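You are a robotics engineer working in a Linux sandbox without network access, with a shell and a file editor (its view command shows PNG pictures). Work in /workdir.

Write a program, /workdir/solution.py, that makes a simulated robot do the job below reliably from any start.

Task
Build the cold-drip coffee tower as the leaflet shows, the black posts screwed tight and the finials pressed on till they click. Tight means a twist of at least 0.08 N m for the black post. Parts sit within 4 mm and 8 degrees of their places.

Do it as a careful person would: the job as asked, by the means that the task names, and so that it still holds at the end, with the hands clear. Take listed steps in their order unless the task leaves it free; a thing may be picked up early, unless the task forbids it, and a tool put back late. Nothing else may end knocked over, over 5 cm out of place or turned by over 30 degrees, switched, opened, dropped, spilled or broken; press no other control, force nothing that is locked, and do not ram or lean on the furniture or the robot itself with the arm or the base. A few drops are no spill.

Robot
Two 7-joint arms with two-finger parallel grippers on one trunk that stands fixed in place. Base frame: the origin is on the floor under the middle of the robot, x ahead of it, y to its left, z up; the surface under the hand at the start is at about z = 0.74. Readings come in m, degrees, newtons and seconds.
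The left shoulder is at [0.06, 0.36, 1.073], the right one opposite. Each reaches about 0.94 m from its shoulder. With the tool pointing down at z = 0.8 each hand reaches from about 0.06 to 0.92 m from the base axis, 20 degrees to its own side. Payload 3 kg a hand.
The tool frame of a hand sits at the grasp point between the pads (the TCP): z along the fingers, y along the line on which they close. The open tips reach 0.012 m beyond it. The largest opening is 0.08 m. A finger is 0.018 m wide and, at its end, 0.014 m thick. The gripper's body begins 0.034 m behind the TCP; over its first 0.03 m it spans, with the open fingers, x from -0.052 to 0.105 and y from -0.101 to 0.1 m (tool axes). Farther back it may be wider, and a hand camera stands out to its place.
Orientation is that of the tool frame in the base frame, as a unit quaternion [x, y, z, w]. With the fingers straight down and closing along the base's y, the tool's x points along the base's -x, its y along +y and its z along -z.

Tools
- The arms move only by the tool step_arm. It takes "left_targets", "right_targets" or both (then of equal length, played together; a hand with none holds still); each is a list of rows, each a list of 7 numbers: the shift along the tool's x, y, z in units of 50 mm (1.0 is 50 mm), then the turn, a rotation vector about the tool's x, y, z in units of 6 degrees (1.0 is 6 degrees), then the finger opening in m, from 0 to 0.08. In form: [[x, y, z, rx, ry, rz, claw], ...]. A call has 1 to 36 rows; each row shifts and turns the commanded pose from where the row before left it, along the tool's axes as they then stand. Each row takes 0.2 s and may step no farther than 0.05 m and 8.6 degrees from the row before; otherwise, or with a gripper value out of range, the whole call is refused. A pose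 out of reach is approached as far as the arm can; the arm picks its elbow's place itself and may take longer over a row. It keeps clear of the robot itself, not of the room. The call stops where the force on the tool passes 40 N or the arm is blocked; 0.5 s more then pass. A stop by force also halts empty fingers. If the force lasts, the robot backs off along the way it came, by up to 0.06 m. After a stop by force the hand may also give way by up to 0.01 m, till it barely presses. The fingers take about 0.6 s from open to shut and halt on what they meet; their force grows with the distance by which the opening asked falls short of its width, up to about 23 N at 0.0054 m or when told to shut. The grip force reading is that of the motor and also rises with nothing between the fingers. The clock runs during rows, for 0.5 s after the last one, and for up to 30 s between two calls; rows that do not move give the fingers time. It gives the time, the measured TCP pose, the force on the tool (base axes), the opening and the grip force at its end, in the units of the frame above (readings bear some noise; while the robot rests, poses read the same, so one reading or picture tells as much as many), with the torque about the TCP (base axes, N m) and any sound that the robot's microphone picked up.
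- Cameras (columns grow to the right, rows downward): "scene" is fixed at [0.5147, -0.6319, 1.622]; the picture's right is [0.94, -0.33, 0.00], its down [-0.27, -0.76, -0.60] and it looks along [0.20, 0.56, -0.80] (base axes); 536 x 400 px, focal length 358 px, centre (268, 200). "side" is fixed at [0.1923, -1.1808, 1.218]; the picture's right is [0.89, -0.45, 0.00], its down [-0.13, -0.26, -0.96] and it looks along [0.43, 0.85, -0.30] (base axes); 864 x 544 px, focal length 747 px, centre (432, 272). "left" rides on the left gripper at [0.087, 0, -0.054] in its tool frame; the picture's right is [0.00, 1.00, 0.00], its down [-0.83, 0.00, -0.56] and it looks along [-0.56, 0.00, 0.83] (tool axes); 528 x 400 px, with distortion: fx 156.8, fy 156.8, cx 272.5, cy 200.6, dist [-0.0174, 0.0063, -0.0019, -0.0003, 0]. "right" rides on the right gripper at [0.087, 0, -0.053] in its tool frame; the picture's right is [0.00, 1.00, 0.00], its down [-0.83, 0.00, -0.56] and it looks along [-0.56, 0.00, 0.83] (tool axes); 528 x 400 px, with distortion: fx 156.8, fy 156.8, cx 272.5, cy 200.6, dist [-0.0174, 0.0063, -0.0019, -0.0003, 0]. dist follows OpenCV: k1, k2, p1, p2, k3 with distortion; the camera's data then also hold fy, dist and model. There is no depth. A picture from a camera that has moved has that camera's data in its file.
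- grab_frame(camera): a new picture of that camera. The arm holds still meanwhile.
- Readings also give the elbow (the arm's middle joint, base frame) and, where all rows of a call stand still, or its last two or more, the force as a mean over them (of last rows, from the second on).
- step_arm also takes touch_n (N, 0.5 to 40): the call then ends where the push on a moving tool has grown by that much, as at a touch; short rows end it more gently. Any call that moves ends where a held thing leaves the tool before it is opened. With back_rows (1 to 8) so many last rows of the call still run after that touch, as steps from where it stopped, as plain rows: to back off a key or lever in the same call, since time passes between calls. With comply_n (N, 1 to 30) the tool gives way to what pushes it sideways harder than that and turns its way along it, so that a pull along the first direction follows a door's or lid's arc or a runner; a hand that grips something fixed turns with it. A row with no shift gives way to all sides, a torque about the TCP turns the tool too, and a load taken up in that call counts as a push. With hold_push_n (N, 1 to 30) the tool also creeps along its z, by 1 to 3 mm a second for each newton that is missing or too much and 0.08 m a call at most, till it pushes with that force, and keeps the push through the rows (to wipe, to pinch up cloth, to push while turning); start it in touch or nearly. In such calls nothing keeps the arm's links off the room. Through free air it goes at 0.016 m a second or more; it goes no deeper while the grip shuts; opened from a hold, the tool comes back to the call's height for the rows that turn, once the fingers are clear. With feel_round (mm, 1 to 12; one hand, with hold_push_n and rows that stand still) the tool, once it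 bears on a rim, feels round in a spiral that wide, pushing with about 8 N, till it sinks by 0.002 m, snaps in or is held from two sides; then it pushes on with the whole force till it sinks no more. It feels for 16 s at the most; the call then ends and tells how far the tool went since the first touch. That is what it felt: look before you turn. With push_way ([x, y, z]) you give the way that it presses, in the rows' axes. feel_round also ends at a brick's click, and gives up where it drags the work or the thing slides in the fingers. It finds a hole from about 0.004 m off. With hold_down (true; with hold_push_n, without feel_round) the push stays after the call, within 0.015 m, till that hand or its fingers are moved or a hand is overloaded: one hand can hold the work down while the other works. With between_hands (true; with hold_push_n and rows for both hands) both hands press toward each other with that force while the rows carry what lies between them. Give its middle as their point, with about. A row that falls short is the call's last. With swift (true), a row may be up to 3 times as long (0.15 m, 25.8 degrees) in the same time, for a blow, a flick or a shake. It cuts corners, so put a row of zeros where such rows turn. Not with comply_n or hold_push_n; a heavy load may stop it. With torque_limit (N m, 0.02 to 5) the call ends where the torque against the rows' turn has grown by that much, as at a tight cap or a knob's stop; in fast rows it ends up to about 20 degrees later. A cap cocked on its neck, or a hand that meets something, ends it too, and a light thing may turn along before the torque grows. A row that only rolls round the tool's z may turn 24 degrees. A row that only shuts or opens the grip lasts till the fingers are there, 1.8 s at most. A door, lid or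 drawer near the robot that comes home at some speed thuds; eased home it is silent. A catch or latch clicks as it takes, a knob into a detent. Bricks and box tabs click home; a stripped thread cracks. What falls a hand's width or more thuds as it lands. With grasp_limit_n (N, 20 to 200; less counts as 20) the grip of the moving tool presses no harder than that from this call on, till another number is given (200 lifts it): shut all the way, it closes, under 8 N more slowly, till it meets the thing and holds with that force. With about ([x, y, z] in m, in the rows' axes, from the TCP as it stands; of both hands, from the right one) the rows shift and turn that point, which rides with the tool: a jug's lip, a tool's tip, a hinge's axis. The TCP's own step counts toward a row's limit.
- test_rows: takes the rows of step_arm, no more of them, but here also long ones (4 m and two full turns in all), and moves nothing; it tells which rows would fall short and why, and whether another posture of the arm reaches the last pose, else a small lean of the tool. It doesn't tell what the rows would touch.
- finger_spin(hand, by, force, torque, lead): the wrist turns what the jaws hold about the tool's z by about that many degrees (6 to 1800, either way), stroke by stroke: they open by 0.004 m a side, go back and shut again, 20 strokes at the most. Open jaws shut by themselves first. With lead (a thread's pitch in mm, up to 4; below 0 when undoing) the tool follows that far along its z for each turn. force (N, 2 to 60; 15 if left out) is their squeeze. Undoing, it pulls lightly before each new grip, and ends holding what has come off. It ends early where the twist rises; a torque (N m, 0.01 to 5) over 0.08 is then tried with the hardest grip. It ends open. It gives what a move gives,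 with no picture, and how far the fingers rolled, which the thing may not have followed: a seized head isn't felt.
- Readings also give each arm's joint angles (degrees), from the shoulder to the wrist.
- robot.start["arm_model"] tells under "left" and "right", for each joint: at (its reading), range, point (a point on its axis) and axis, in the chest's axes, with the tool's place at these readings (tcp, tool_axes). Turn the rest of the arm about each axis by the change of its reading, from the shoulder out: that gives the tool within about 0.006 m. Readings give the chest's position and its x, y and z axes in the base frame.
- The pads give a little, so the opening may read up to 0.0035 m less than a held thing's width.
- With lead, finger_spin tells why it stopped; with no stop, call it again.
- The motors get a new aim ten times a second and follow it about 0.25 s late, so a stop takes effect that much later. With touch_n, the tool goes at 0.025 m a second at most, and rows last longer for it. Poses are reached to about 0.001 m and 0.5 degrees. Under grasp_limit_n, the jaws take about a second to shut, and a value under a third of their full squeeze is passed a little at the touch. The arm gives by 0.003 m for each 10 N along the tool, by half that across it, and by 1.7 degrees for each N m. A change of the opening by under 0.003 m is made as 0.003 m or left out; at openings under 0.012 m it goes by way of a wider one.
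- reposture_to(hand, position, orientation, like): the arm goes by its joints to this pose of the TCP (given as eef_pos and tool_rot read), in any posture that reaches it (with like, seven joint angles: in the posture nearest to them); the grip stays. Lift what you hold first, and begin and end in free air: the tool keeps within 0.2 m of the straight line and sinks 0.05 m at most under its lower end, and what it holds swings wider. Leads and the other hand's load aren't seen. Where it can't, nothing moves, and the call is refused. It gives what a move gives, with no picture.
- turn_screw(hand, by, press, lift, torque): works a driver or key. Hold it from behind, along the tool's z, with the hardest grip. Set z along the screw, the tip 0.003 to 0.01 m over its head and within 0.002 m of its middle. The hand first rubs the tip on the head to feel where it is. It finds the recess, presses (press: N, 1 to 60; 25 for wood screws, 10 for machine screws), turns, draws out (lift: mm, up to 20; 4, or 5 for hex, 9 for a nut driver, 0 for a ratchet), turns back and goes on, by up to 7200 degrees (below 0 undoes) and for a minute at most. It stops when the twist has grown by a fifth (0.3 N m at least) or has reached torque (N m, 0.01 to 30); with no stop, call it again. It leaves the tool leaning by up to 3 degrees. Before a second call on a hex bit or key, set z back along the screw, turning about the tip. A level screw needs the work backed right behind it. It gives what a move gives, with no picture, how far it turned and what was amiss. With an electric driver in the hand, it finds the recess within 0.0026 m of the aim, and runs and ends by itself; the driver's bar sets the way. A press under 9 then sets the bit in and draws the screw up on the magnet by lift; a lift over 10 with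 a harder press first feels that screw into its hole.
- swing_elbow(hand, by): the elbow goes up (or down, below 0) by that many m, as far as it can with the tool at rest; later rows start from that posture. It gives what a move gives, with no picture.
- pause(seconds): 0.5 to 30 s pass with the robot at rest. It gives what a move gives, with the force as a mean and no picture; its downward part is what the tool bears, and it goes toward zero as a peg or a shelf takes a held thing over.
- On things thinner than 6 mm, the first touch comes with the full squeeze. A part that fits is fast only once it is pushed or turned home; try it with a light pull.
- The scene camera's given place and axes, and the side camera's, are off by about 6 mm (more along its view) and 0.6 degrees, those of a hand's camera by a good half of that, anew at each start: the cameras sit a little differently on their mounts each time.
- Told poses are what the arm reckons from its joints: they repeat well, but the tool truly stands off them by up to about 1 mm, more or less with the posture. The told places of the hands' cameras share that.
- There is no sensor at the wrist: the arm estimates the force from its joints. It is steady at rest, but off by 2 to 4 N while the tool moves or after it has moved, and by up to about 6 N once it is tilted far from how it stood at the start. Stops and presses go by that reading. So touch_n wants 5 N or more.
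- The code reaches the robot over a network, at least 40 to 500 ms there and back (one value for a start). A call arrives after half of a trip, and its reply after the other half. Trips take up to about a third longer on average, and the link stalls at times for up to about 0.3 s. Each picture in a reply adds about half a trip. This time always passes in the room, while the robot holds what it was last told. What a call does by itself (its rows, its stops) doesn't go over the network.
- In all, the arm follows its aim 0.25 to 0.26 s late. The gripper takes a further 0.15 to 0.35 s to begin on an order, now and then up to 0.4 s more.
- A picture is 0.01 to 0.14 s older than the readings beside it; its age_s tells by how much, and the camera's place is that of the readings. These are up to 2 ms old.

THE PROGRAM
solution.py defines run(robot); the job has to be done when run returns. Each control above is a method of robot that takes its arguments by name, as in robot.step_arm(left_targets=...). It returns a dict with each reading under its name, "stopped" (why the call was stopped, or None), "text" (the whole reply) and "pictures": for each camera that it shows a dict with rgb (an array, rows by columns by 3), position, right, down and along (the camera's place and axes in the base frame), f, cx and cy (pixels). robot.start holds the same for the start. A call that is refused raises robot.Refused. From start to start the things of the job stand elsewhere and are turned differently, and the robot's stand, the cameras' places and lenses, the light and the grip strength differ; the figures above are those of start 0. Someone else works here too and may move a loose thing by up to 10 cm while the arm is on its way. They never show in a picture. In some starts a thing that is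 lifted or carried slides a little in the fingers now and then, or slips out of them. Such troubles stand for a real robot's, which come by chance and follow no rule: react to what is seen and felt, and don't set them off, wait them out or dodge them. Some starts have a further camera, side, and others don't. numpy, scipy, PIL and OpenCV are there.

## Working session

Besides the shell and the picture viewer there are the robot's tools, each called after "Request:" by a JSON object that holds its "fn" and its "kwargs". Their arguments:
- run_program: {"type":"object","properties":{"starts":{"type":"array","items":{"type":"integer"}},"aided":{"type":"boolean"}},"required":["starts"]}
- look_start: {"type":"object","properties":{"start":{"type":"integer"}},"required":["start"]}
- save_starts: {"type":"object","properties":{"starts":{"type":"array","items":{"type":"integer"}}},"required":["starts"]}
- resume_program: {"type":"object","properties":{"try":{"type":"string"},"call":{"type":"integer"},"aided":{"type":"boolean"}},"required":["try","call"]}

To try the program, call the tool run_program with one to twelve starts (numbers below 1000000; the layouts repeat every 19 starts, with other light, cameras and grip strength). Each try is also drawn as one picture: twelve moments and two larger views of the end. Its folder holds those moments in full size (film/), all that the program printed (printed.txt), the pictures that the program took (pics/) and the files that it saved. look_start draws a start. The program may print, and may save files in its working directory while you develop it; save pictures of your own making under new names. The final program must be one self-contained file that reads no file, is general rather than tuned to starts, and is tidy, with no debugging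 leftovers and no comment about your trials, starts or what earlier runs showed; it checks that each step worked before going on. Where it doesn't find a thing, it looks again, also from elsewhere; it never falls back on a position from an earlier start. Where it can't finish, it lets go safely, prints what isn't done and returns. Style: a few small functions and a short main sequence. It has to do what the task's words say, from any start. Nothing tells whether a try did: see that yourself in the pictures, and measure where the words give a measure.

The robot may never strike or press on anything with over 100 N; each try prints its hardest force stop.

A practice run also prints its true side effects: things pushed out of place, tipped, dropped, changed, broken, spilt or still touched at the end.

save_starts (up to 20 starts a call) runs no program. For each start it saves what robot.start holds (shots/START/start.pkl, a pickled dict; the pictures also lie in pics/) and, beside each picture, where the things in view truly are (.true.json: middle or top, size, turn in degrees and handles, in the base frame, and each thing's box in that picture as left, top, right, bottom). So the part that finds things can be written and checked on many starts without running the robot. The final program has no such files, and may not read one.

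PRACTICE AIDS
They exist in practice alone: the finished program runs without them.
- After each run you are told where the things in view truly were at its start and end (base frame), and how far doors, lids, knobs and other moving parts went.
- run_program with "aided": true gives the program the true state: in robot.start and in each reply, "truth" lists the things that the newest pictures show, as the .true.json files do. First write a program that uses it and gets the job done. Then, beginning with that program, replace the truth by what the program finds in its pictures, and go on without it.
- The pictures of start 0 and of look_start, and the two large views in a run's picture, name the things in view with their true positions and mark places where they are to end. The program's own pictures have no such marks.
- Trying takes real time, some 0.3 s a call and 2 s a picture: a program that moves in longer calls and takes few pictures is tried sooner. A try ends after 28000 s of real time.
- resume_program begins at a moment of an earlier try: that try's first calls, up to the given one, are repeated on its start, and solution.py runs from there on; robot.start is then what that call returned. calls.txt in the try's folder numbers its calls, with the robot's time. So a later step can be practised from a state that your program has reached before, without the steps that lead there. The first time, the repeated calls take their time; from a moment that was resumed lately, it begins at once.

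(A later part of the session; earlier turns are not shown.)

Request:
{"fn": "run_program", "kwargs": {"starts": [200,201,202,203,204,205,206,207,208,209,210,211]}}

```text
start 200: the program ran to its end; ended at 1324 s after 417 calls; force stops 0; side effects: none; picture: runs/024_start200/film.png
truly, at the start (base frame, m): tower base middle [0.75, -0.047, 0.756], turned -85.0 degrees; three-armed shelf middle [0.654, 0.177, 0.745], turned 111.0 degrees; three-armed shelf middle [0.833, 0.164, 0.745], turned -15.0 degrees; brass post middle [0.669, 0.312, 0.805], turned -58.0 degrees; brass post middle [0.72, 0.344, 0.805], turned -58.0 degrees; brass post middle [0.77, 0.376, 0.805], turned -58.0 degrees; small carafe middle [0.589, -0.099, 0.784], turned 112.0 degrees; grounds cup middle [0.906, -0.375, 0.77], turned -132.0 degrees; ceramic filter middle [0.891, -0.034, 0.765], turned 138.0 degrees; sprinkler plate middle [0.859, -0.254, 0.747], turned -120.0 degrees; water flask middle [0.748, -0.546, 0.788], turned 168.0 degrees; flask lid middle [0.644, -0.307, 0.748], turned 180.0 degrees; drip needle middle [0.637, -0.199, 0.813], turned -109.0 degrees; black post middle [0.641, 0.356, 0.816], turned -58.0 degrees; brass finial middle [0.681, -0.431, 0.75], turned 86.0 degrees; black post middle [0.692, 0.388, 0.816], turned -58.0 degrees
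truly, at the end (base frame, m): tower base middle [0.692, 0.014, 0.756], turned -84.0 degrees; three-armed shelf middle [0.686, -0.001, 0.965], turned 156.0 degrees; three-armed shelf middle [0.709, 0.016, 0.869], turned -84.0 degrees; brass post middle [0.756, 0.021, 0.927], turned -111.0 degrees; brass post middle [0.654, 0.065, 0.927], turned -104.0 degrees; brass post middle [0.667, -0.045, 0.927], turned -121.0 degrees; small carafe middle [0.693, 0.015, 0.804], turned 60.0 degrees; grounds cup middle [0.693, 0.015, 0.89], turned 84.0 degrees; ceramic filter middle [0.693, 0.016, 0.888], turned -117.0 degrees; sprinkler plate middle [0.693, 0.014, 0.922], turned 116.0 degrees; water flask middle [0.692, 0.014, 1.004], turned -145.0 degrees; flask lid middle [0.692, 0.014, 1.054], turned -108.0 degrees; drip needle middle [0.693, 0.014, 1.017], turned 20.0 degrees; black post middle [0.756, 0.021, 0.824], turned -81.0 degrees; brass finial middle [0.654, 0.065, 0.981], turned 153.0 degrees; black post middle [0.654, 0.065, 0.824], turned -81.0 degrees
Trying again: the shelf has slipped in the fingers.
Trying again: the cup is not where it was.

start 201: the program ran to its end; ended at 1052 s after 390 calls; force stops 0; side effects: none; picture: runs/024_start201/film.png
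truly, at the start (base frame, m): tower base middle [0.775, -0.199, 0.756], turned 152.0 degrees; three-armed shelf middle [0.575, 0.075, 0.745], turned -100.0 degrees; three-armed shelf middle [0.787, 0.069, 0.745], turned -124.0 degrees; brass post middle [0.662, 0.205, 0.805], turned -78.0 degrees; brass post middle [0.721, 0.218, 0.805], turned -78.0 degrees; brass post middle [0.78, 0.23, 0.805], turned -78.0 degrees; small carafe middle [0.909, -0.42, 0.784], turned -157.0 degrees; grounds cup middle [0.59, -0.16, 0.77], turned -98.0 degrees; ceramic filter middle [0.618, -0.275, 0.765], turned -97.0 degrees; sprinkler plate middle [0.542, -0.297, 0.747], turned 3.0 degrees; water flask middle [0.888, -0.593, 0.788], turned 122.0 degrees; flask lid middle [0.556, -0.455, 0.748], turned 32.0 degrees; drip needle middle [0.794, -0.398, 0.813], turned -109.0 degrees; black post middle [0.652, 0.256, 0.816], turned -78.0 degrees; brass finial middle [0.616, -0.067, 0.75], turned -98.0 degrees; black post middle [0.71, 0.268, 0.816], turned -78.0 degrees
truly, at the end (base frame, m): tower base middle [0.648, -0.072, 0.756], turned 165.0 degrees; three-armed shelf middle [0.664, -0.067, 0.965], turned -75.0 degrees; three-armed shelf middle [0.644, -0.087, 0.869], turned 165.0 degrees; brass post middle [0.632, -0.133, 0.927], turned -173.0 degrees; brass post middle [0.603, -0.026, 0.927], turned -84.0 degrees; brass post middle [0.71, -0.055, 0.927], turned -73.0 degrees; small carafe middle [0.648, -0.072, 0.804], turned 68.0 degrees; grounds cup middle [0.649, -0.071, 0.89], turned -94.0 degrees; ceramic filter middle [0.649, -0.072, 0.888], turned -81.0 degrees; sprinkler plate middle [0.649, -0.072, 0.922], turned 17.0 degrees; water flask middle [0.649, -0.071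, 1.004], turned -3.0 degrees; flask lid middle [0.649, -0.071, 1.054], turned 70.0 degrees; drip needle middle [0.649, -0.072, 1.017], turned -84.0 degrees; black post middle [0.603, -0.026, 0.824], turned -100.0 degrees; brass finial middle [0.603, -0.026, 0.981], turned -92.0 degrees; black post middle [0.71, -0.055, 0.824], turned -83.0 degrees

start 202: the program ran to its end; ended at 946 s after 360 calls; force stops 0; side effects: none; picture: runs/024_start202/film.png
truly, at the start (base frame, m): tower base middle [0.667, 0.052, 0.756], turned -84.0 degrees; three-armed shelf middle [0.457, 0.243, 0.745], turned 70.0 degrees; three-armed shelf middle [0.686, 0.246, 0.745], turned -72.0 degrees; brass post middle [0.49, 0.399, 0.805], turned -73.0 degrees; brass post middle [0.547, 0.416, 0.805], turned -73.0 degrees; brass post middle [0.605, 0.433, 0.805], turned -73.0 degrees; small carafe middle [0.733, -0.116, 0.784], turned -41.0 degrees; grounds cup middle [0.704, -0.242, 0.77], turned -178.0 degrees; ceramic filter middle [0.61, -0.29, 0.765], turned 142.0 degrees; sprinkler plate middle [0.434, -0.15, 0.747], turned 80.0 degrees; water flask middle [0.579, -0.379, 0.788], turned -6.0 degrees; flask lid middle [0.519, -0.136, 0.748], turned 2.0 degrees; drip needle middle [0.602, -0.142, 0.813], turned -87.0 degrees; black post middle [0.475, 0.448, 0.816], turned -73.0 degrees; brass finial middle [0.492, -0.282, 0.75], turned -112.0 degrees; black post middle [0.532, 0.466, 0.816], turned -73.0 degrees
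truly, at the end (base frame, m): tower base middle [0.665, 0.052, 0.756], turned -88.0 degrees; three-armed shelf middle [0.658, 0.039, 0.965], turned 152.0 degrees; three-armed shelf middle [0.682, 0.053, 0.869], turned -88.0 degrees; brass post middle [0.729, 0.055, 0.927], turned -176.0 degrees; brass post middle [0.631, 0.107, 0.927], turned -122.0 degrees; brass post middle [0.635, -0.004, 0.927], turned 18.0 degrees; small carafe middle [0.665, 0.053, 0.804], turned -69.0 degrees; grounds cup middle [0.665, 0.053, 0.89], turned -157.0 degrees; ceramic filter middle [0.665, 0.052, 0.888], turned 145.0 degrees; sprinkler plate middle [0.665, 0.053, 0.922], turned 79.0 degrees; water flask middle [0.665, 0.053, 1.004], turned 27.0 degrees; flask lid middle [0.665, 0.052, 1.054], turned 33.0 degrees; drip needle middle [0.666, 0.052, 1.017], turned 23.0 degrees; black post middle [0.729, 0.055, 0.824], turned -81.0 degrees; brass finial middle [0.635, -0.004, 0.981], turned -60.0 degrees; black post middle [0.631, 0.107, 0.824], turned -150.0 degrees
Trying again: the brass post has slipped in the fingers.

start 203: the program ran to its end; ended at 980 s after 354 calls; force stops 0; side effects: none; picture: runs/024_start203/film.png
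truly, at the start (base frame, m): tower base middle [0.68, 0.002, 0.756], turned -100.0 degrees; three-armed shelf middle [0.442, 0.109, 0.745], turned 74.0 degrees; three-armed shelf middle [0.739, 0.222, 0.745], turned 131.0 degrees; brass post middle [0.516, 0.407, 0.805], turned -108.0 degrees; brass post middle [0.573, 0.388, 0.805], turned -108.0 degrees; brass post middle [0.63, 0.369, 0.805], turned -108.0 degrees; small carafe middle [0.67, -0.17, 0.784], turned -101.0 degrees; grounds cup middle [0.5, -0.412, 0.77], turned -77.0 degrees; ceramic filter middle [0.509, -0.073, 0.765], turned -45.0 degrees; sprinkler plate middle [0.81, -0.315, 0.747], turned -179.0 degrees; water flask middle [0.518, -0.299, 0.788], turned 163.0 degrees; flask lid middle [0.715, -0.36, 0.748], turned 86.0 degrees; drip needle middle [0.519, -0.184, 0.813], turned -71.0 degrees; black post middle [0.533, 0.456, 0.816], turned -108.0 degrees; brass finial middle [0.604, 0.169, 0.75], turned 20.0 degrees; black post middle [0.59, 0.437, 0.816], turned -108.0 degrees
truly, at the end (base frame, m): tower base middle [0.676, 0.003, 0.756], turned -102.0 degrees; three-armed shelf middle [0.666, -0.008, 0.869], turned 138.0 degrees; three-armed shelf middle [0.666, -0.009, 0.965], turned 138.0 degrees; brass post middle [0.656, 0.064, 0.927], turned -111.0 degrees; brass post middle [0.634, -0.044, 0.927], turned -130.0 degrees; brass post middle [0.739, -0.009, 0.927], turned -120.0 degrees; small carafe middle [0.677, 0.003, 0.804], turned -132.0 degrees; grounds cup middle [0.677, 0.004, 0.89], turned -108.0 degrees; ceramic filter middle [0.677, 0.004, 0.888], turned -22.0 degrees; sprinkler plate middle [0.677, 0.005, 0.922], turned -151.0 degrees; water flask middle [0.677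, 0.003, 1.004], turned 142.0 degrees; flask lid middle [0.677, 0.004, 1.054], turned 113.0 degrees; drip needle middle [0.677, 0.003, 1.017], turned -62.0 degrees; black post middle [0.739, -0.009, 0.824], turned 153.0 degrees; brass finial middle [0.656, 0.064, 0.981], turned -13.0 degrees; black post middle [0.634, -0.044, 0.824], turned -90.0 degrees
Trying again: the filter is not where it was.

start 204: the program ran to its end; ended at 1248 s after 445 calls; force stops 0; side effects: none; picture: runs/024_start204/film.png
truly, at the start (base frame, m): tower base middle [0.656, -0.09, 0.756], turned 102.0 degrees; three-armed shelf middle [0.431, 0.003, 0.745], turned -161.0 degrees; three-armed shelf middle [0.639, 0.116, 0.745], turned -14.0 degrees; brass post middle [0.621, 0.304, 0.805], turned -102.0 degrees; brass post middle [0.68, 0.291, 0.805], turned -102.0 degrees; brass post middle [0.738, 0.279, 0.805], turned -102.0 degrees; small carafe middle [0.433, -0.329, 0.784], turned -7.0 degrees; grounds cup middle [0.716, -0.278, 0.77], turned -76.0 degrees; ceramic filter middle [0.663, -0.484, 0.765], turned 178.0 degrees; sprinkler plate middle [0.435, -0.178, 0.747], turned 75.0 degrees; water flask middle [0.771, -0.484, 0.788], turned 65.0 degrees; flask lid middle [0.548, -0.459, 0.748], turned 163.0 degrees; drip needle middle [0.597, -0.366, 0.813], turned -87.0 degrees; black post middle [0.632, 0.355, 0.816], turned -102.0 degrees; brass finial middle [0.538, -0.289, 0.75], turned 52.0 degrees; black post middle [0.691, 0.342, 0.816], turned -102.0 degrees
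truly, at the end (base frame, m): tower base middle [0.639, -0.083, 0.756], turned 91.0 degrees; three-armed shelf middle [0.648, -0.097, 0.869], turned -149.0 degrees; three-armed shelf middle [0.647, -0.097, 0.965], turned -149.0 degrees; brass post middle [0.669, -0.028, 0.927], turned -121.0 degrees; brass post middle [0.574, -0.085, 0.927], turned -111.0 degrees; brass post middle [0.672, -0.138, 0.927], turned -161.0 degrees; small carafe middle [0.638, -0.083, 0.804], turned 54.0 degrees; grounds cup middle [0.639, -0.083, 0.89], turned -57.0 degrees; ceramic filter middle [0.637, -0.082, 0.888], turned -150.0 degrees; sprinkler plate middle [0.638, -0.083, 0.922], turned 66.0 degrees; water flask middle [0.638, -0.083, 1.004], turned 86.0 degrees; flask lid middle [0.639, -0.083, 1.054], turned 172.0 degrees; drip needle middle [0.639, -0.083, 1.017], turned -66.0 degrees; black post middle [0.672, -0.138, 0.824], turned 114.0 degrees; brass finial middle [0.672, -0.138, 0.981], turned -151.0 degrees; black post middle [0.575, -0.085, 0.824], turned -53.0 degrees
Trying again: the black post has slipped in the fingers.
Trying again: the finial has slipped in the fingers.
Trying again: the finial has to be looked at anew.
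Trying again: the lid has slipped in the fingers.

start 205: the program ran to its end; ended at 1244 s after 485 calls; force stops 0; side effects: none; picture: runs/024_start205/film.png
truly, at the start (base frame, m): tower base middle [0.602, -0.107, 0.756], turned 3.0 degrees; three-armed shelf middle [0.525, 0.095, 0.745], turned 35.0 degrees; three-armed shelf middle [0.722, 0.098, 0.745], turned 136.0 degrees; brass post middle [0.626, 0.277, 0.805], turned -78.0 degrees; brass post middle [0.684, 0.289, 0.805], turned -78.0 degrees; brass post middle [0.743, 0.301, 0.805], turned -78.0 degrees; small carafe middle [0.712, -0.374, 0.784], turned -116.0 degrees; grounds cup middle [0.525, -0.436, 0.77], turned 123.0 degrees; ceramic filter middle [0.436, -0.381, 0.765], turned 142.0 degrees; sprinkler plate middle [0.784, -0.17, 0.747], turned 21.0 degrees; water flask middle [0.65, -0.554, 0.788], turned 114.0 degrees; flask lid middle [0.453, -0.152, 0.748], turned -19.0 degrees; drip needle middle [0.561, -0.307, 0.813], turned -52.0 degrees; black post middle [0.615, 0.328, 0.816], turned -78.0 degrees; brass finial middle [0.474, -0.215, 0.75], turned 98.0 degrees; black post middle [0.674, 0.34, 0.816], turned -78.0 degrees
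truly, at the end (base frame, m): tower base middle [0.598, -0.107, 0.756], turned 0.0 degrees; three-armed shelf middle [0.599, -0.09, 0.869], turned 0.0 degrees; three-armed shelf middle [0.584, -0.115, 0.965], turned 119.0 degrees; brass post middle [0.599, -0.043, 0.927], turned -129.0 degrees; brass post middle [0.543, -0.139, 0.927], turned -149.0 degrees; brass post middle [0.654, -0.139, 0.927], turned -109.0 degrees; small carafe middle [0.598, -0.108, 0.804], turned -147.0 degrees; grounds cup middle [0.598, -0.106, 0.89], turned 163.0 degrees; ceramic filter middle [0.599, -0.106, 0.888], turned 175.0 degrees; sprinkler plate middle [0.598, -0.107, 0.922], turned 43.0 degrees; water flask middle [0.598, -0.107, 1.004], turned 164.0 degrees; flask lid middle [0.598, -0.107, 1.054], turned -15.0 degrees; drip needle middle [0.598, -0.107, 1.017], turned -26.0 degrees; black post middle [0.599, -0.043, 0.824], turned -99.0 degrees; brass finial middle [0.543, -0.139, 0.981], turned 47.0 degrees; black post middle [0.543, -0.138, 0.824], turned -107.0 degrees
Trying again: the finial has slipped in the fingers.
Trying again: the finial has to be looked at anew.
Trying again: the finial has to be looked at anew.
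Trying again: the finial has to be looked at anew.
Trying again: the needle has slipped in the fingers.

start 206: the program ran to its end; ended at 958 s after 350 calls; force stops 0; side effects: none; picture: runs/024_start206/film.png
truly, at the start (base frame, m): tower base middle [0.692, -0.029, 0.756], turned -86.0 degrees; three-armed shelf middle [0.539, 0.267, 0.745], turned -85.0 degrees; three-armed shelf middle [0.732, 0.147, 0.745], turned 171.0 degrees; brass post middle [0.695, 0.317, 0.805], turned -107.0 degrees; brass post middle [0.753, 0.3, 0.805], turned -107.0 degrees; brass post middle [0.81, 0.282, 0.805], turned -107.0 degrees; small carafe middle [0.647, -0.18, 0.784], turned -92.0 degrees; grounds cup middle [0.712, -0.374, 0.77], turned -5.0 degrees; ceramic filter middle [0.853, -0.15, 0.765], turned -136.0 degrees; sprinkler plate middle [0.51, -0.444, 0.747], turned 66.0 degrees; water flask middle [0.53, -0.143, 0.788], turned -120.0 degrees; flask lid middle [0.717, -0.488, 0.748], turned 74.0 degrees; drip needle middle [0.68, -0.28, 0.813], turned -84.0 degrees; black post middle [0.711, 0.367, 0.816], turned -107.0 degrees; brass finial middle [0.535, 0.026, 0.75], turned -46.0 degrees; black post middle [0.768, 0.349, 0.816], turned -107.0 degrees
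truly, at the end (base frame, m): tower base middle [0.69, -0.029, 0.756], turned -86.0 degrees; three-armed shelf middle [0.683, -0.043, 0.869], turned 154.0 degrees; three-armed shelf middle [0.683, -0.044, 0.965], turned 154.0 degrees; brass post middle [0.754, -0.025, 0.927], turned -113.0 degrees; brass post middle [0.654, 0.024, 0.927], turned -114.0 degrees; brass post middle [0.662, -0.087, 0.927], turned 147.0 degrees; small carafe middle [0.69, -0.029, 0.804], turned -147.0 degrees; grounds cup middle [0.691, -0.029, 0.89], turned 49.0 degrees; ceramic filter middle [0.69, -0.029, 0.888], turned 27.0 degrees; sprinkler plate middle [0.691, -0.029, 0.922], turned 99.0 degrees; water flask middle [0.69, -0.029, 1.004], turned -116.0 degrees; flask lid middle [0.69, -0.028, 1.054], turned 107.0 degrees; drip needle middle [0.69, -0.028, 1.017], turned -70.0 degrees; black post middle [0.662, -0.087, 0.824], turned 47.0 degrees; brass finial middle [0.754, -0.025, 0.981], turned -42.0 degrees; black post middle [0.654, 0.024, 0.824], turned -65.0 degrees

start 207: the program ran to its end; ended at 1031 s after 347 calls; force stops 0; side effects: none; picture: runs/024_start207/film.png
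truly, at the start (base frame, m): tower base middle [0.644, -0.121, 0.756], turned -171.0 degrees; three-armed shelf middle [0.503, 0.112, 0.745], turned 88.0 degrees; three-armed shelf middle [0.726, 0.108, 0.745], turned -180.0 degrees; brass post middle [0.548, 0.32, 0.805], turned -128.0 degrees; brass post middle [0.595, 0.283, 0.805], turned -128.0 degrees; brass post middle [0.643, 0.246, 0.805], turned -128.0 degrees; small carafe middle [0.73, -0.298, 0.784], turned 87.0 degrees; grounds cup middle [0.692, -0.425, 0.77], turned -56.0 degrees; ceramic filter middle [0.574, -0.31, 0.765], turned -42.0 degrees; sprinkler plate middle [0.488, -0.522, 0.747], turned 37.0 degrees; water flask middle [0.733, -0.529, 0.788], turned -24.0 degrees; flask lid middle [0.617, -0.53, 0.748], turned -4.0 degrees; drip needle middle [0.578, -0.409, 0.813], turned -67.0 degrees; black post middle [0.58, 0.361, 0.816], turned -128.0 degrees; brass finial middle [0.437, -0.289, 0.75], turned 11.0 degrees; black post middle [0.628, 0.324, 0.816], turned -128.0 degrees
truly, at the end (base frame, m): tower base middle [0.618, -0.103, 0.756], turned 179.0 degrees; three-armed shelf middle [0.605, -0.095, 0.869], turned 59.0 degrees; three-armed shelf middle [0.619, -0.119, 0.965], turned 179.0 degrees; brass post middle [0.675, -0.072, 0.927], turned -120.0 degrees; brass post middle [0.564, -0.069, 0.927], turned -130.0 degrees; brass post middle [0.617, -0.167, 0.927], turned 149.0 degrees; small carafe middle [0.618, -0.102, 0.804], turned 106.0 degrees; grounds cup middle [0.619, -0.103, 0.89], turned 13.0 degrees; ceramic filter middle [0.619, -0.103, 0.888], turned -64.0 degrees; sprinkler plate middle [0.619, -0.103, 0.922], turned 85.0 degrees; water flask middle [0.62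, -0.103, 1.004], turned 15.0 degrees; flask lid middle [0.62, -0.103, 1.054], turned 44.0 degrees; drip needle middle [0.62, -0.103, 1.017], turned -29.0 degrees; black post middle [0.617, -0.167, 0.824], turned 54.0 degrees; brass finial middle [0.617, -0.167, 0.981], turned 19.0 degrees; black post middle [0.564, -0.07, 0.824], turned -172.0 degrees

start 208: the program ran to its end; ended at 1189 s after 411 calls; force stops 0; side effects: none; picture: runs/024_start208/film.png
truly, at the start (base frame, m): tower base middle [0.808, -0.124, 0.756], turned -82.0 degrees; three-armed shelf middle [0.553, 0.315, 0.745], turned 18.0 degrees; three-armed shelf middle [0.637, 0.074, 0.745], turned 155.0 degrees; brass post middle [0.69, 0.266, 0.805], turned -98.0 degrees; brass post middle [0.749, 0.258, 0.805], turned -98.0 degrees; brass post middle [0.809, 0.25, 0.805], turned -98.0 degrees; small carafe middle [0.888, -0.406, 0.784], turned 11.0 degrees; grounds cup middle [0.593, -0.302, 0.77], turned 105.0 degrees; ceramic filter middle [0.55, -0.21, 0.765], turned -128.0 degrees; sprinkler plate middle [0.766, -0.465, 0.747], turned -172.0 degrees; water flask middle [0.556, -0.409, 0.788], turned -144.0 degrees; flask lid middle [0.66, -0.439, 0.748], turned -90.0 degrees; drip needle middle [0.779, -0.307, 0.813], turned -51.0 degrees; black post middle [0.697, 0.317, 0.816], turned -98.0 degrees; brass finial middle [0.637, -0.152, 0.75], turned -8.0 degrees; black post middle [0.756, 0.309, 0.816], turned -98.0 degrees
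truly, at the end (base frame, m): tower base middle [0.696, 0.007, 0.756], turned -87.0 degrees; three-armed shelf middle [0.688, 0.021, 0.869], turned 33.0 degrees; three-armed shelf middle [0.688, -0.007, 0.965], turned 153.0 degrees; brass post middle [0.76, 0.011, 0.927], turned -115.0 degrees; brass post middle [0.661, 0.062, 0.927], turned -115.0 degrees; brass post middle [0.667, -0.05, 0.927], turned -45.0 degrees; small carafe middle [0.696, 0.007, 0.804], turned -126.0 degrees; grounds cup middle [0.696, 0.008, 0.89], turned 108.0 degrees; ceramic filter middle [0.696, 0.008, 0.888], turned -115.0 degrees; sprinkler plate middle [0.696, 0.008, 0.922], turned -130.0 degrees; water flask middle [0.696, 0.007, 1.004], turned -101.0 degrees; flask lid middle [0.696, 0.007, 1.054], turned -45.0 degrees; drip needle middle [0.696, 0.007, 1.017], turned -129.0 degrees; black post middle [0.667, -0.049, 0.824], turned -123.0 degrees; brass finial middle [0.667, -0.05, 0.981], turned -26.0 degrees; black post middle [0.661, 0.061, 0.824], turned -68.0 degrees
Trying again: the finial has slipped in the fingers.

start 209: the program ran to its end; ended at 1150 s after 453 calls; force stops 0; side effects: none; picture: runs/024_start209/film.png
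truly, at the start (base frame, m): tower base middle [0.745, -0.04, 0.756], turned -86.0 degrees; three-armed shelf middle [0.561, 0.148, 0.745], turned 175.0 degrees; three-armed shelf middle [0.799, 0.153, 0.745], turned 72.0 degrees; brass post middle [0.681, 0.351, 0.805], turned -118.0 degrees; brass post middle [0.734, 0.322, 0.805], turned -118.0 degrees; brass post middle [0.787, 0.294, 0.805], turned -118.0 degrees; small carafe middle [0.579, -0.055, 0.784], turned -22.0 degrees; grounds cup middle [0.855, -0.19, 0.77], turned 39.0 degrees; ceramic filter middle [0.691, -0.198, 0.765], turned 110.0 degrees; sprinkler plate middle [0.535, -0.217, 0.747], turned -167.0 degrees; water flask middle [0.787, -0.446, 0.788], turned 136.0 degrees; flask lid middle [0.565, -0.401, 0.748], turned -80.0 degrees; drip needle middle [0.718, -0.327, 0.813], turned -82.0 degrees; black post middle [0.705, 0.397, 0.816], turned -118.0 degrees; brass finial middle [0.783, -0.221, 0.75], turned 131.0 degrees; black post middle [0.758, 0.368, 0.816], turned -118.0 degrees
truly, at the end (base frame, m): tower base middle [0.7, 0.028, 0.756], turned -92.0 degrees; three-armed shelf middle [0.691, 0.014, 0.965], turned 148.0 degrees; three-armed shelf middle [0.692, 0.043, 0.869], turned 28.0 degrees; brass post middle [0.67, 0.084, 0.927], turned -111.0 degrees; brass post middle [0.666, -0.026, 0.927], turned -120.0 degrees; brass post middle [0.764, 0.026, 0.927], turned -164.0 degrees; small carafe middle [0.701, 0.028, 0.804], turned -54.0 degrees; grounds cup middle [0.699, 0.029, 0.89], turned -34.0 degrees; ceramic filter middle [0.7, 0.03, 0.888], turned 129.0 degrees; sprinkler plate middle [0.699, 0.028, 0.922], turned -168.0 degrees; water flask middle [0.7, 0.028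, 1.004], turned 174.0 degrees; flask lid middle [0.7, 0.028, 1.054], turned -46.0 degrees; drip needle middle [0.701, 0.028, 1.017], turned 98.0 degrees; black post middle [0.764, 0.026, 0.824], turned 150.0 degrees; brass finial middle [0.67, 0.084, 0.981], turned 159.0 degrees; black post middle [0.666, -0.027, 0.824], turned -167.0 degrees
Trying again: the brass post has slipped in the fingers.
Trying again: the brass post has slipped in the fingers.
Trying again: the brass post has to be looked at anew.

start 210: the program ran to its end; ended at 1213 s after 425 calls; force stops 0; side effects: none; picture: runs/024_start210/film.png
truly, at the start (base frame, m): tower base middle [0.759, -0.125, 0.756], turned 29.0 degrees; three-armed shelf middle [0.644, 0.113, 0.745], turned 74.0 degrees; three-armed shelf middle [0.828, 0.079, 0.745], turned 86.0 degrees; brass post middle [0.766, 0.256, 0.805], turned -99.0 degrees; brass post middle [0.825, 0.247, 0.805], turned -99.0 degrees; brass post middle [0.884, 0.237, 0.805], turned -99.0 degrees; small carafe middle [0.579, -0.077, 0.784], turned 75.0 degrees; grounds cup middle [0.674, -0.458, 0.77], turned -27.0 degrees; ceramic filter middle [0.553, -0.285, 0.765], turned -123.0 degrees; sprinkler plate middle [0.892, -0.487, 0.747], turned -96.0 degrees; water flask middle [0.843, -0.312, 0.788], turned 149.0 degrees; flask lid middle [0.564, -0.389, 0.748], turned 28.0 degrees; drip needle middle [0.695, -0.342, 0.813], turned -84.0 degrees; black post middle [0.773, 0.307, 0.816], turned -99.0 degrees; brass finial middle [0.733, -0.278, 0.75], turned -83.0 degrees; black post middle [0.833, 0.298, 0.816], turned -99.0 degrees
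truly, at the end (base frame, m): tower base middle [0.66, -0.059, 0.756], turned 51.0 degrees; three-armed shelf middle [0.648, -0.049, 0.869], turned 50.0 degrees; three-armed shelf middle [0.657, -0.075, 0.965], turned 170.0 degrees; brass post middle [0.72, -0.037, 0.927], turned -118.0 degrees; brass post middle [0.611, -0.019, 0.927], turned -128.0 degrees; brass post middle [0.65, -0.122, 0.927], turned -78.0 degrees; small carafe middle [0.66, -0.059, 0.804], turned 75.0 degrees; grounds cup middle [0.661, -0.059, 0.89], turned 54.0 degrees; ceramic filter middle [0.659, -0.059, 0.888], turned -103.0 degrees; sprinkler plate middle [0.66, -0.059, 0.922], turned 130.0 degrees; water flask middle [0.659, -0.059, 1.004], turned 180.0 degrees; flask lid middle [0.66, -0.059, 1.054], turned 59.0 degrees; drip needle middle [0.659, -0.059, 1.017], turned -54.0 degrees; black post middle [0.611, -0.019, 0.824], turned 152.0 degrees; brass finial middle [0.611, -0.019, 0.981], turned -71.0 degrees; black post middle [0.72, -0.037, 0.824], turned -83.0 degrees
Trying again: the carafe is not where it was.
Trying again: the shelf has slipped in the fingers.

start 211: the program ran to its end; ended at 1061 s after 376 calls; force stops 0; side effects: none; picture: runs/024_start211/film.png
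truly, at the start (base frame, m): tower base middle [0.681, -0.029, 0.756], turned 7.0 degrees; three-armed shelf middle [0.622, 0.247, 0.745], turned 5.0 degrees; three-armed shelf middle [0.854, 0.199, 0.745], turned -155.0 degrees; brass post middle [0.597, 0.356, 0.805], turned -69.0 degrees; brass post middle [0.653, 0.377, 0.805], turned -69.0 degrees; brass post middle [0.709, 0.399, 0.805], turned -69.0 degrees; small carafe middle [0.877, -0.121, 0.784], turned -141.0 degrees; grounds cup middle [0.887, -0.398, 0.77], turned 128.0 degrees; ceramic filter middle [0.581, 0.129, 0.765], turned -19.0 degrees; sprinkler plate middle [0.718, -0.196, 0.747], turned 131.0 degrees; water flask middle [0.598, -0.393, 0.788], turned -179.0 degrees; flask lid middle [0.889, -0.286, 0.748], turned -73.0 degrees; drip needle middle [0.757, -0.297, 0.813], turned -122.0 degrees; black post middle [0.579, 0.405, 0.816], turned -69.0 degrees; brass finial middle [0.656, -0.282, 0.75], turned -140.0 degrees; black post middle [0.635, 0.426, 0.816], turned -69.0 degrees
truly, at the end (base frame, m): tower base middle [0.673, -0.03, 0.756], turned 4.0 degrees; three-armed shelf middle [0.672, -0.013, 0.965], turned 4.0 degrees; three-armed shelf middle [0.659, -0.038, 0.869], turned 124.0 degrees; brass post middle [0.669, 0.034, 0.927], turned -115.0 degrees; brass post middle [0.62, -0.065, 0.927], turned -146.0 degrees; brass post middle [0.73, -0.058, 0.927], turned -46.0 degrees; small carafe middle [0.674, -0.029, 0.804], turned 33.0 degrees; grounds cup middle [0.673, -0.029, 0.89], turned 12.0 degrees; ceramic filter middle [0.673, -0.029, 0.888], turned -74.0 degrees; sprinkler plate middle [0.673, -0.029, 0.922], turned 97.0 degrees; water flask middle [0.673, -0.03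, 1.004], turned -155.0 degrees; flask lid middle [0.674, -0.029, 1.054], turned 90.0 degrees; drip needle middle [0.673, -0.03, 1.017], turned -108.0 degrees; black post middle [0.669, 0.034, 0.824], turned -75.0 degrees; brass finial middle [0.669, 0.034, 0.981], turned -127.0 degrees; black post middle [0.619, -0.065, 0.824], turned -116.0 degrees
Trying again: the finial is not where it was.
```

```bash
cd /workdir; ls runs/024_start200; head -c 1500 runs/024_start200/calls.txt; echo; grep -c . runs/024_start200/calls.txt; grep -n "finger_spin" runs/024_start200/calls.txt | head; cat runs/024_start200/printed.txt
```

```text
calls.txt
film
film.png
pics
printed.txt
solution.py
1 3.0 s step_arm
2 6.0 s step_arm
3 6.5 s grab_frame
4 9.8 s step_arm
5 10.4 s grab_frame
6 13.4 s step_arm
7 13.8 s grab_frame
8 18.5 s step_arm
9 19.0 s grab_frame
10 21.8 s step_arm
11 22.3 s grab_frame
12 27.0 s step_arm
13 27.5 s grab_frame
14 34.8 s step_arm
15 35.3 s grab_frame
16 37.2 s step_arm
17 37.8 s grab_frame
18 41.4 s step_arm
19 42.0 s grab_frame
20 45.7 s step_arm
21 46.2 s grab_frame
22 49.9 s step_arm
23 50.4 s grab_frame
24 59.1 s step_arm
25 60.4 s step_arm
26 63.5 s step_arm
27 64.1 s grab_frame
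28 68.0 s step_arm
29 68.6 s grab_frame
30 71.5 s step_arm
31 72.1 s grab_frame
32 76.8 s step_arm
33 77.3 s grab_frame
34 81.1 s step_arm
35 81.8 s grab_frame
36 83.9 s step_arm
37 84.4 s grab_frame
38 88.1 s step_arm
39 88.7 s grab_frame
40 92.3 s step_arm
41 92.8 s grab_frame
42 96.6 s step_arm
43 97.2 s grab_frame
44 115.2 s step_arm
45 115.7 s grab_frame
46 117.9 s step_arm
47 120.1 s step_arm
48 121.7 s step_arm
49 126.3 s step_arm
50 127.9 s step_arm
51 129.3 s step_arm
52 132.2 s step_arm
53 132.8 s grab_frame
54 138.1 s step_arm
55 138.7 s grab_frame
56 147.9 s step_arm
57 156.2 s step_arm
58 157.4 s step_arm
59 157.9 s grab_frame
60 159.9 s step_arm
61 162.2 s step_arm
62 163.9 s step_arm
63 166.1 s step_arm
64 175.1 s step_arm
65 176.6 s step_arm
66 177.1 s grab_frame
67 178.8 s step_arm
68 181.6 s step_arm
69 184.0 s step_arm
70 185.3 s step_arm
71 191.2 s step_arm
72 192.4 s step_arm
73 195.4 s step_arm
74 195.9 s grab_frame
75 198.0 s step_arm
76 2
417
83:83 278.2 s finger_spin
84:84 339.8 s finger_spin
99:99 433.1 s finger_spin
100:100 468.8 s finger_spin
116:116 572.8 s finger_spin
117:117 620.5 s finger_spin
Trying again: the shelf has slipped in the fingers.
Trying again: the cup is not where it was.
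```

View /workdir/runs/024_start205/film.png

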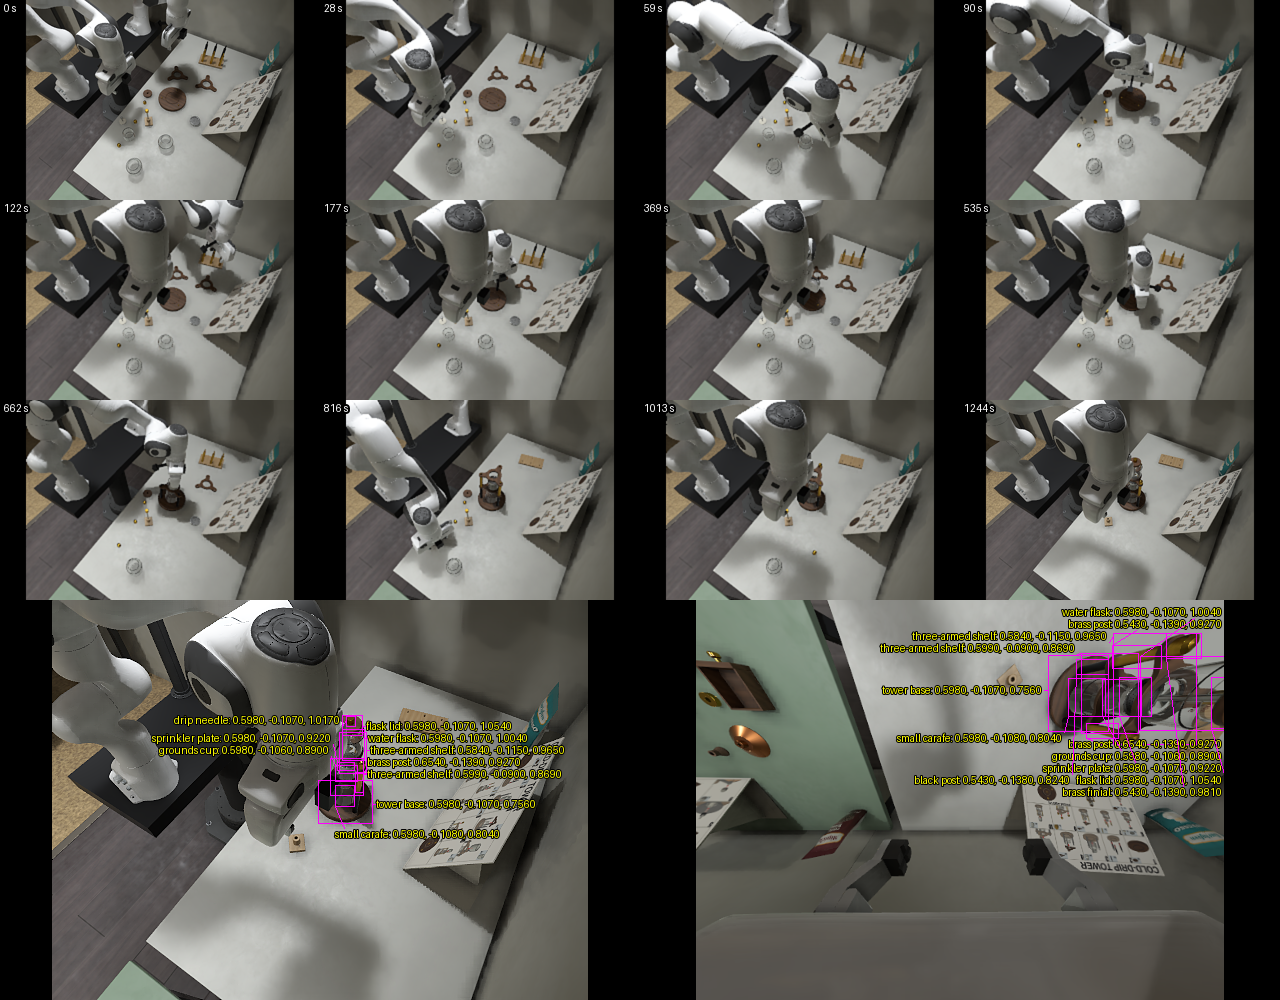

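```bash
cd /workdir; ls runs/024_start200/film runs/024_start200/pics | tail -30; cat > lastpics.py <<'E'
import sys,glob,re
from PIL import Image,ImageDraw
run=sys.argv[1]
ds=sorted(glob.glob(f'runs/{run}_start*'))
W,H=420,320
im=Image.new('RGB',(4*W,3*H))
for i,d in enumerate(ds):
    ps=sorted(glob.glob(d+'/pics/*.png'))
    p=Image.open(ps[-1]).convert('RGB')
    w,h=p.size
    p=p.crop((w//2-150,60,w//2+150,60+228)).resize((W,H),Image.LANCZOS)
    ImageDraw.Draw(p).text((4,4),d[-8:]+' '+ps[-1].split('/')[-1],fill=(255,255,0))
    im.paste(p,((i%4)*W,(i//4)*H))
im.save('pics/a.png')
E
python lastpics.py 024
```

```text
375_right.json
375_right.png
383_right.json
383_right.png
389_right.json
389_right.png
396_right.json
396_right.png
402_right.json
402_right.png
409_right.json
409_right.png
416_right.json
416_right.png
423_right.json
423_right.png
429_right.json
429_right.png
431_right.json
431_right.png
438_right.json
438_right.png
444_right.json
444_right.png
446_right.json
446_right.png
452_right.json
452_right.png
459_right.json
459_right.png
```

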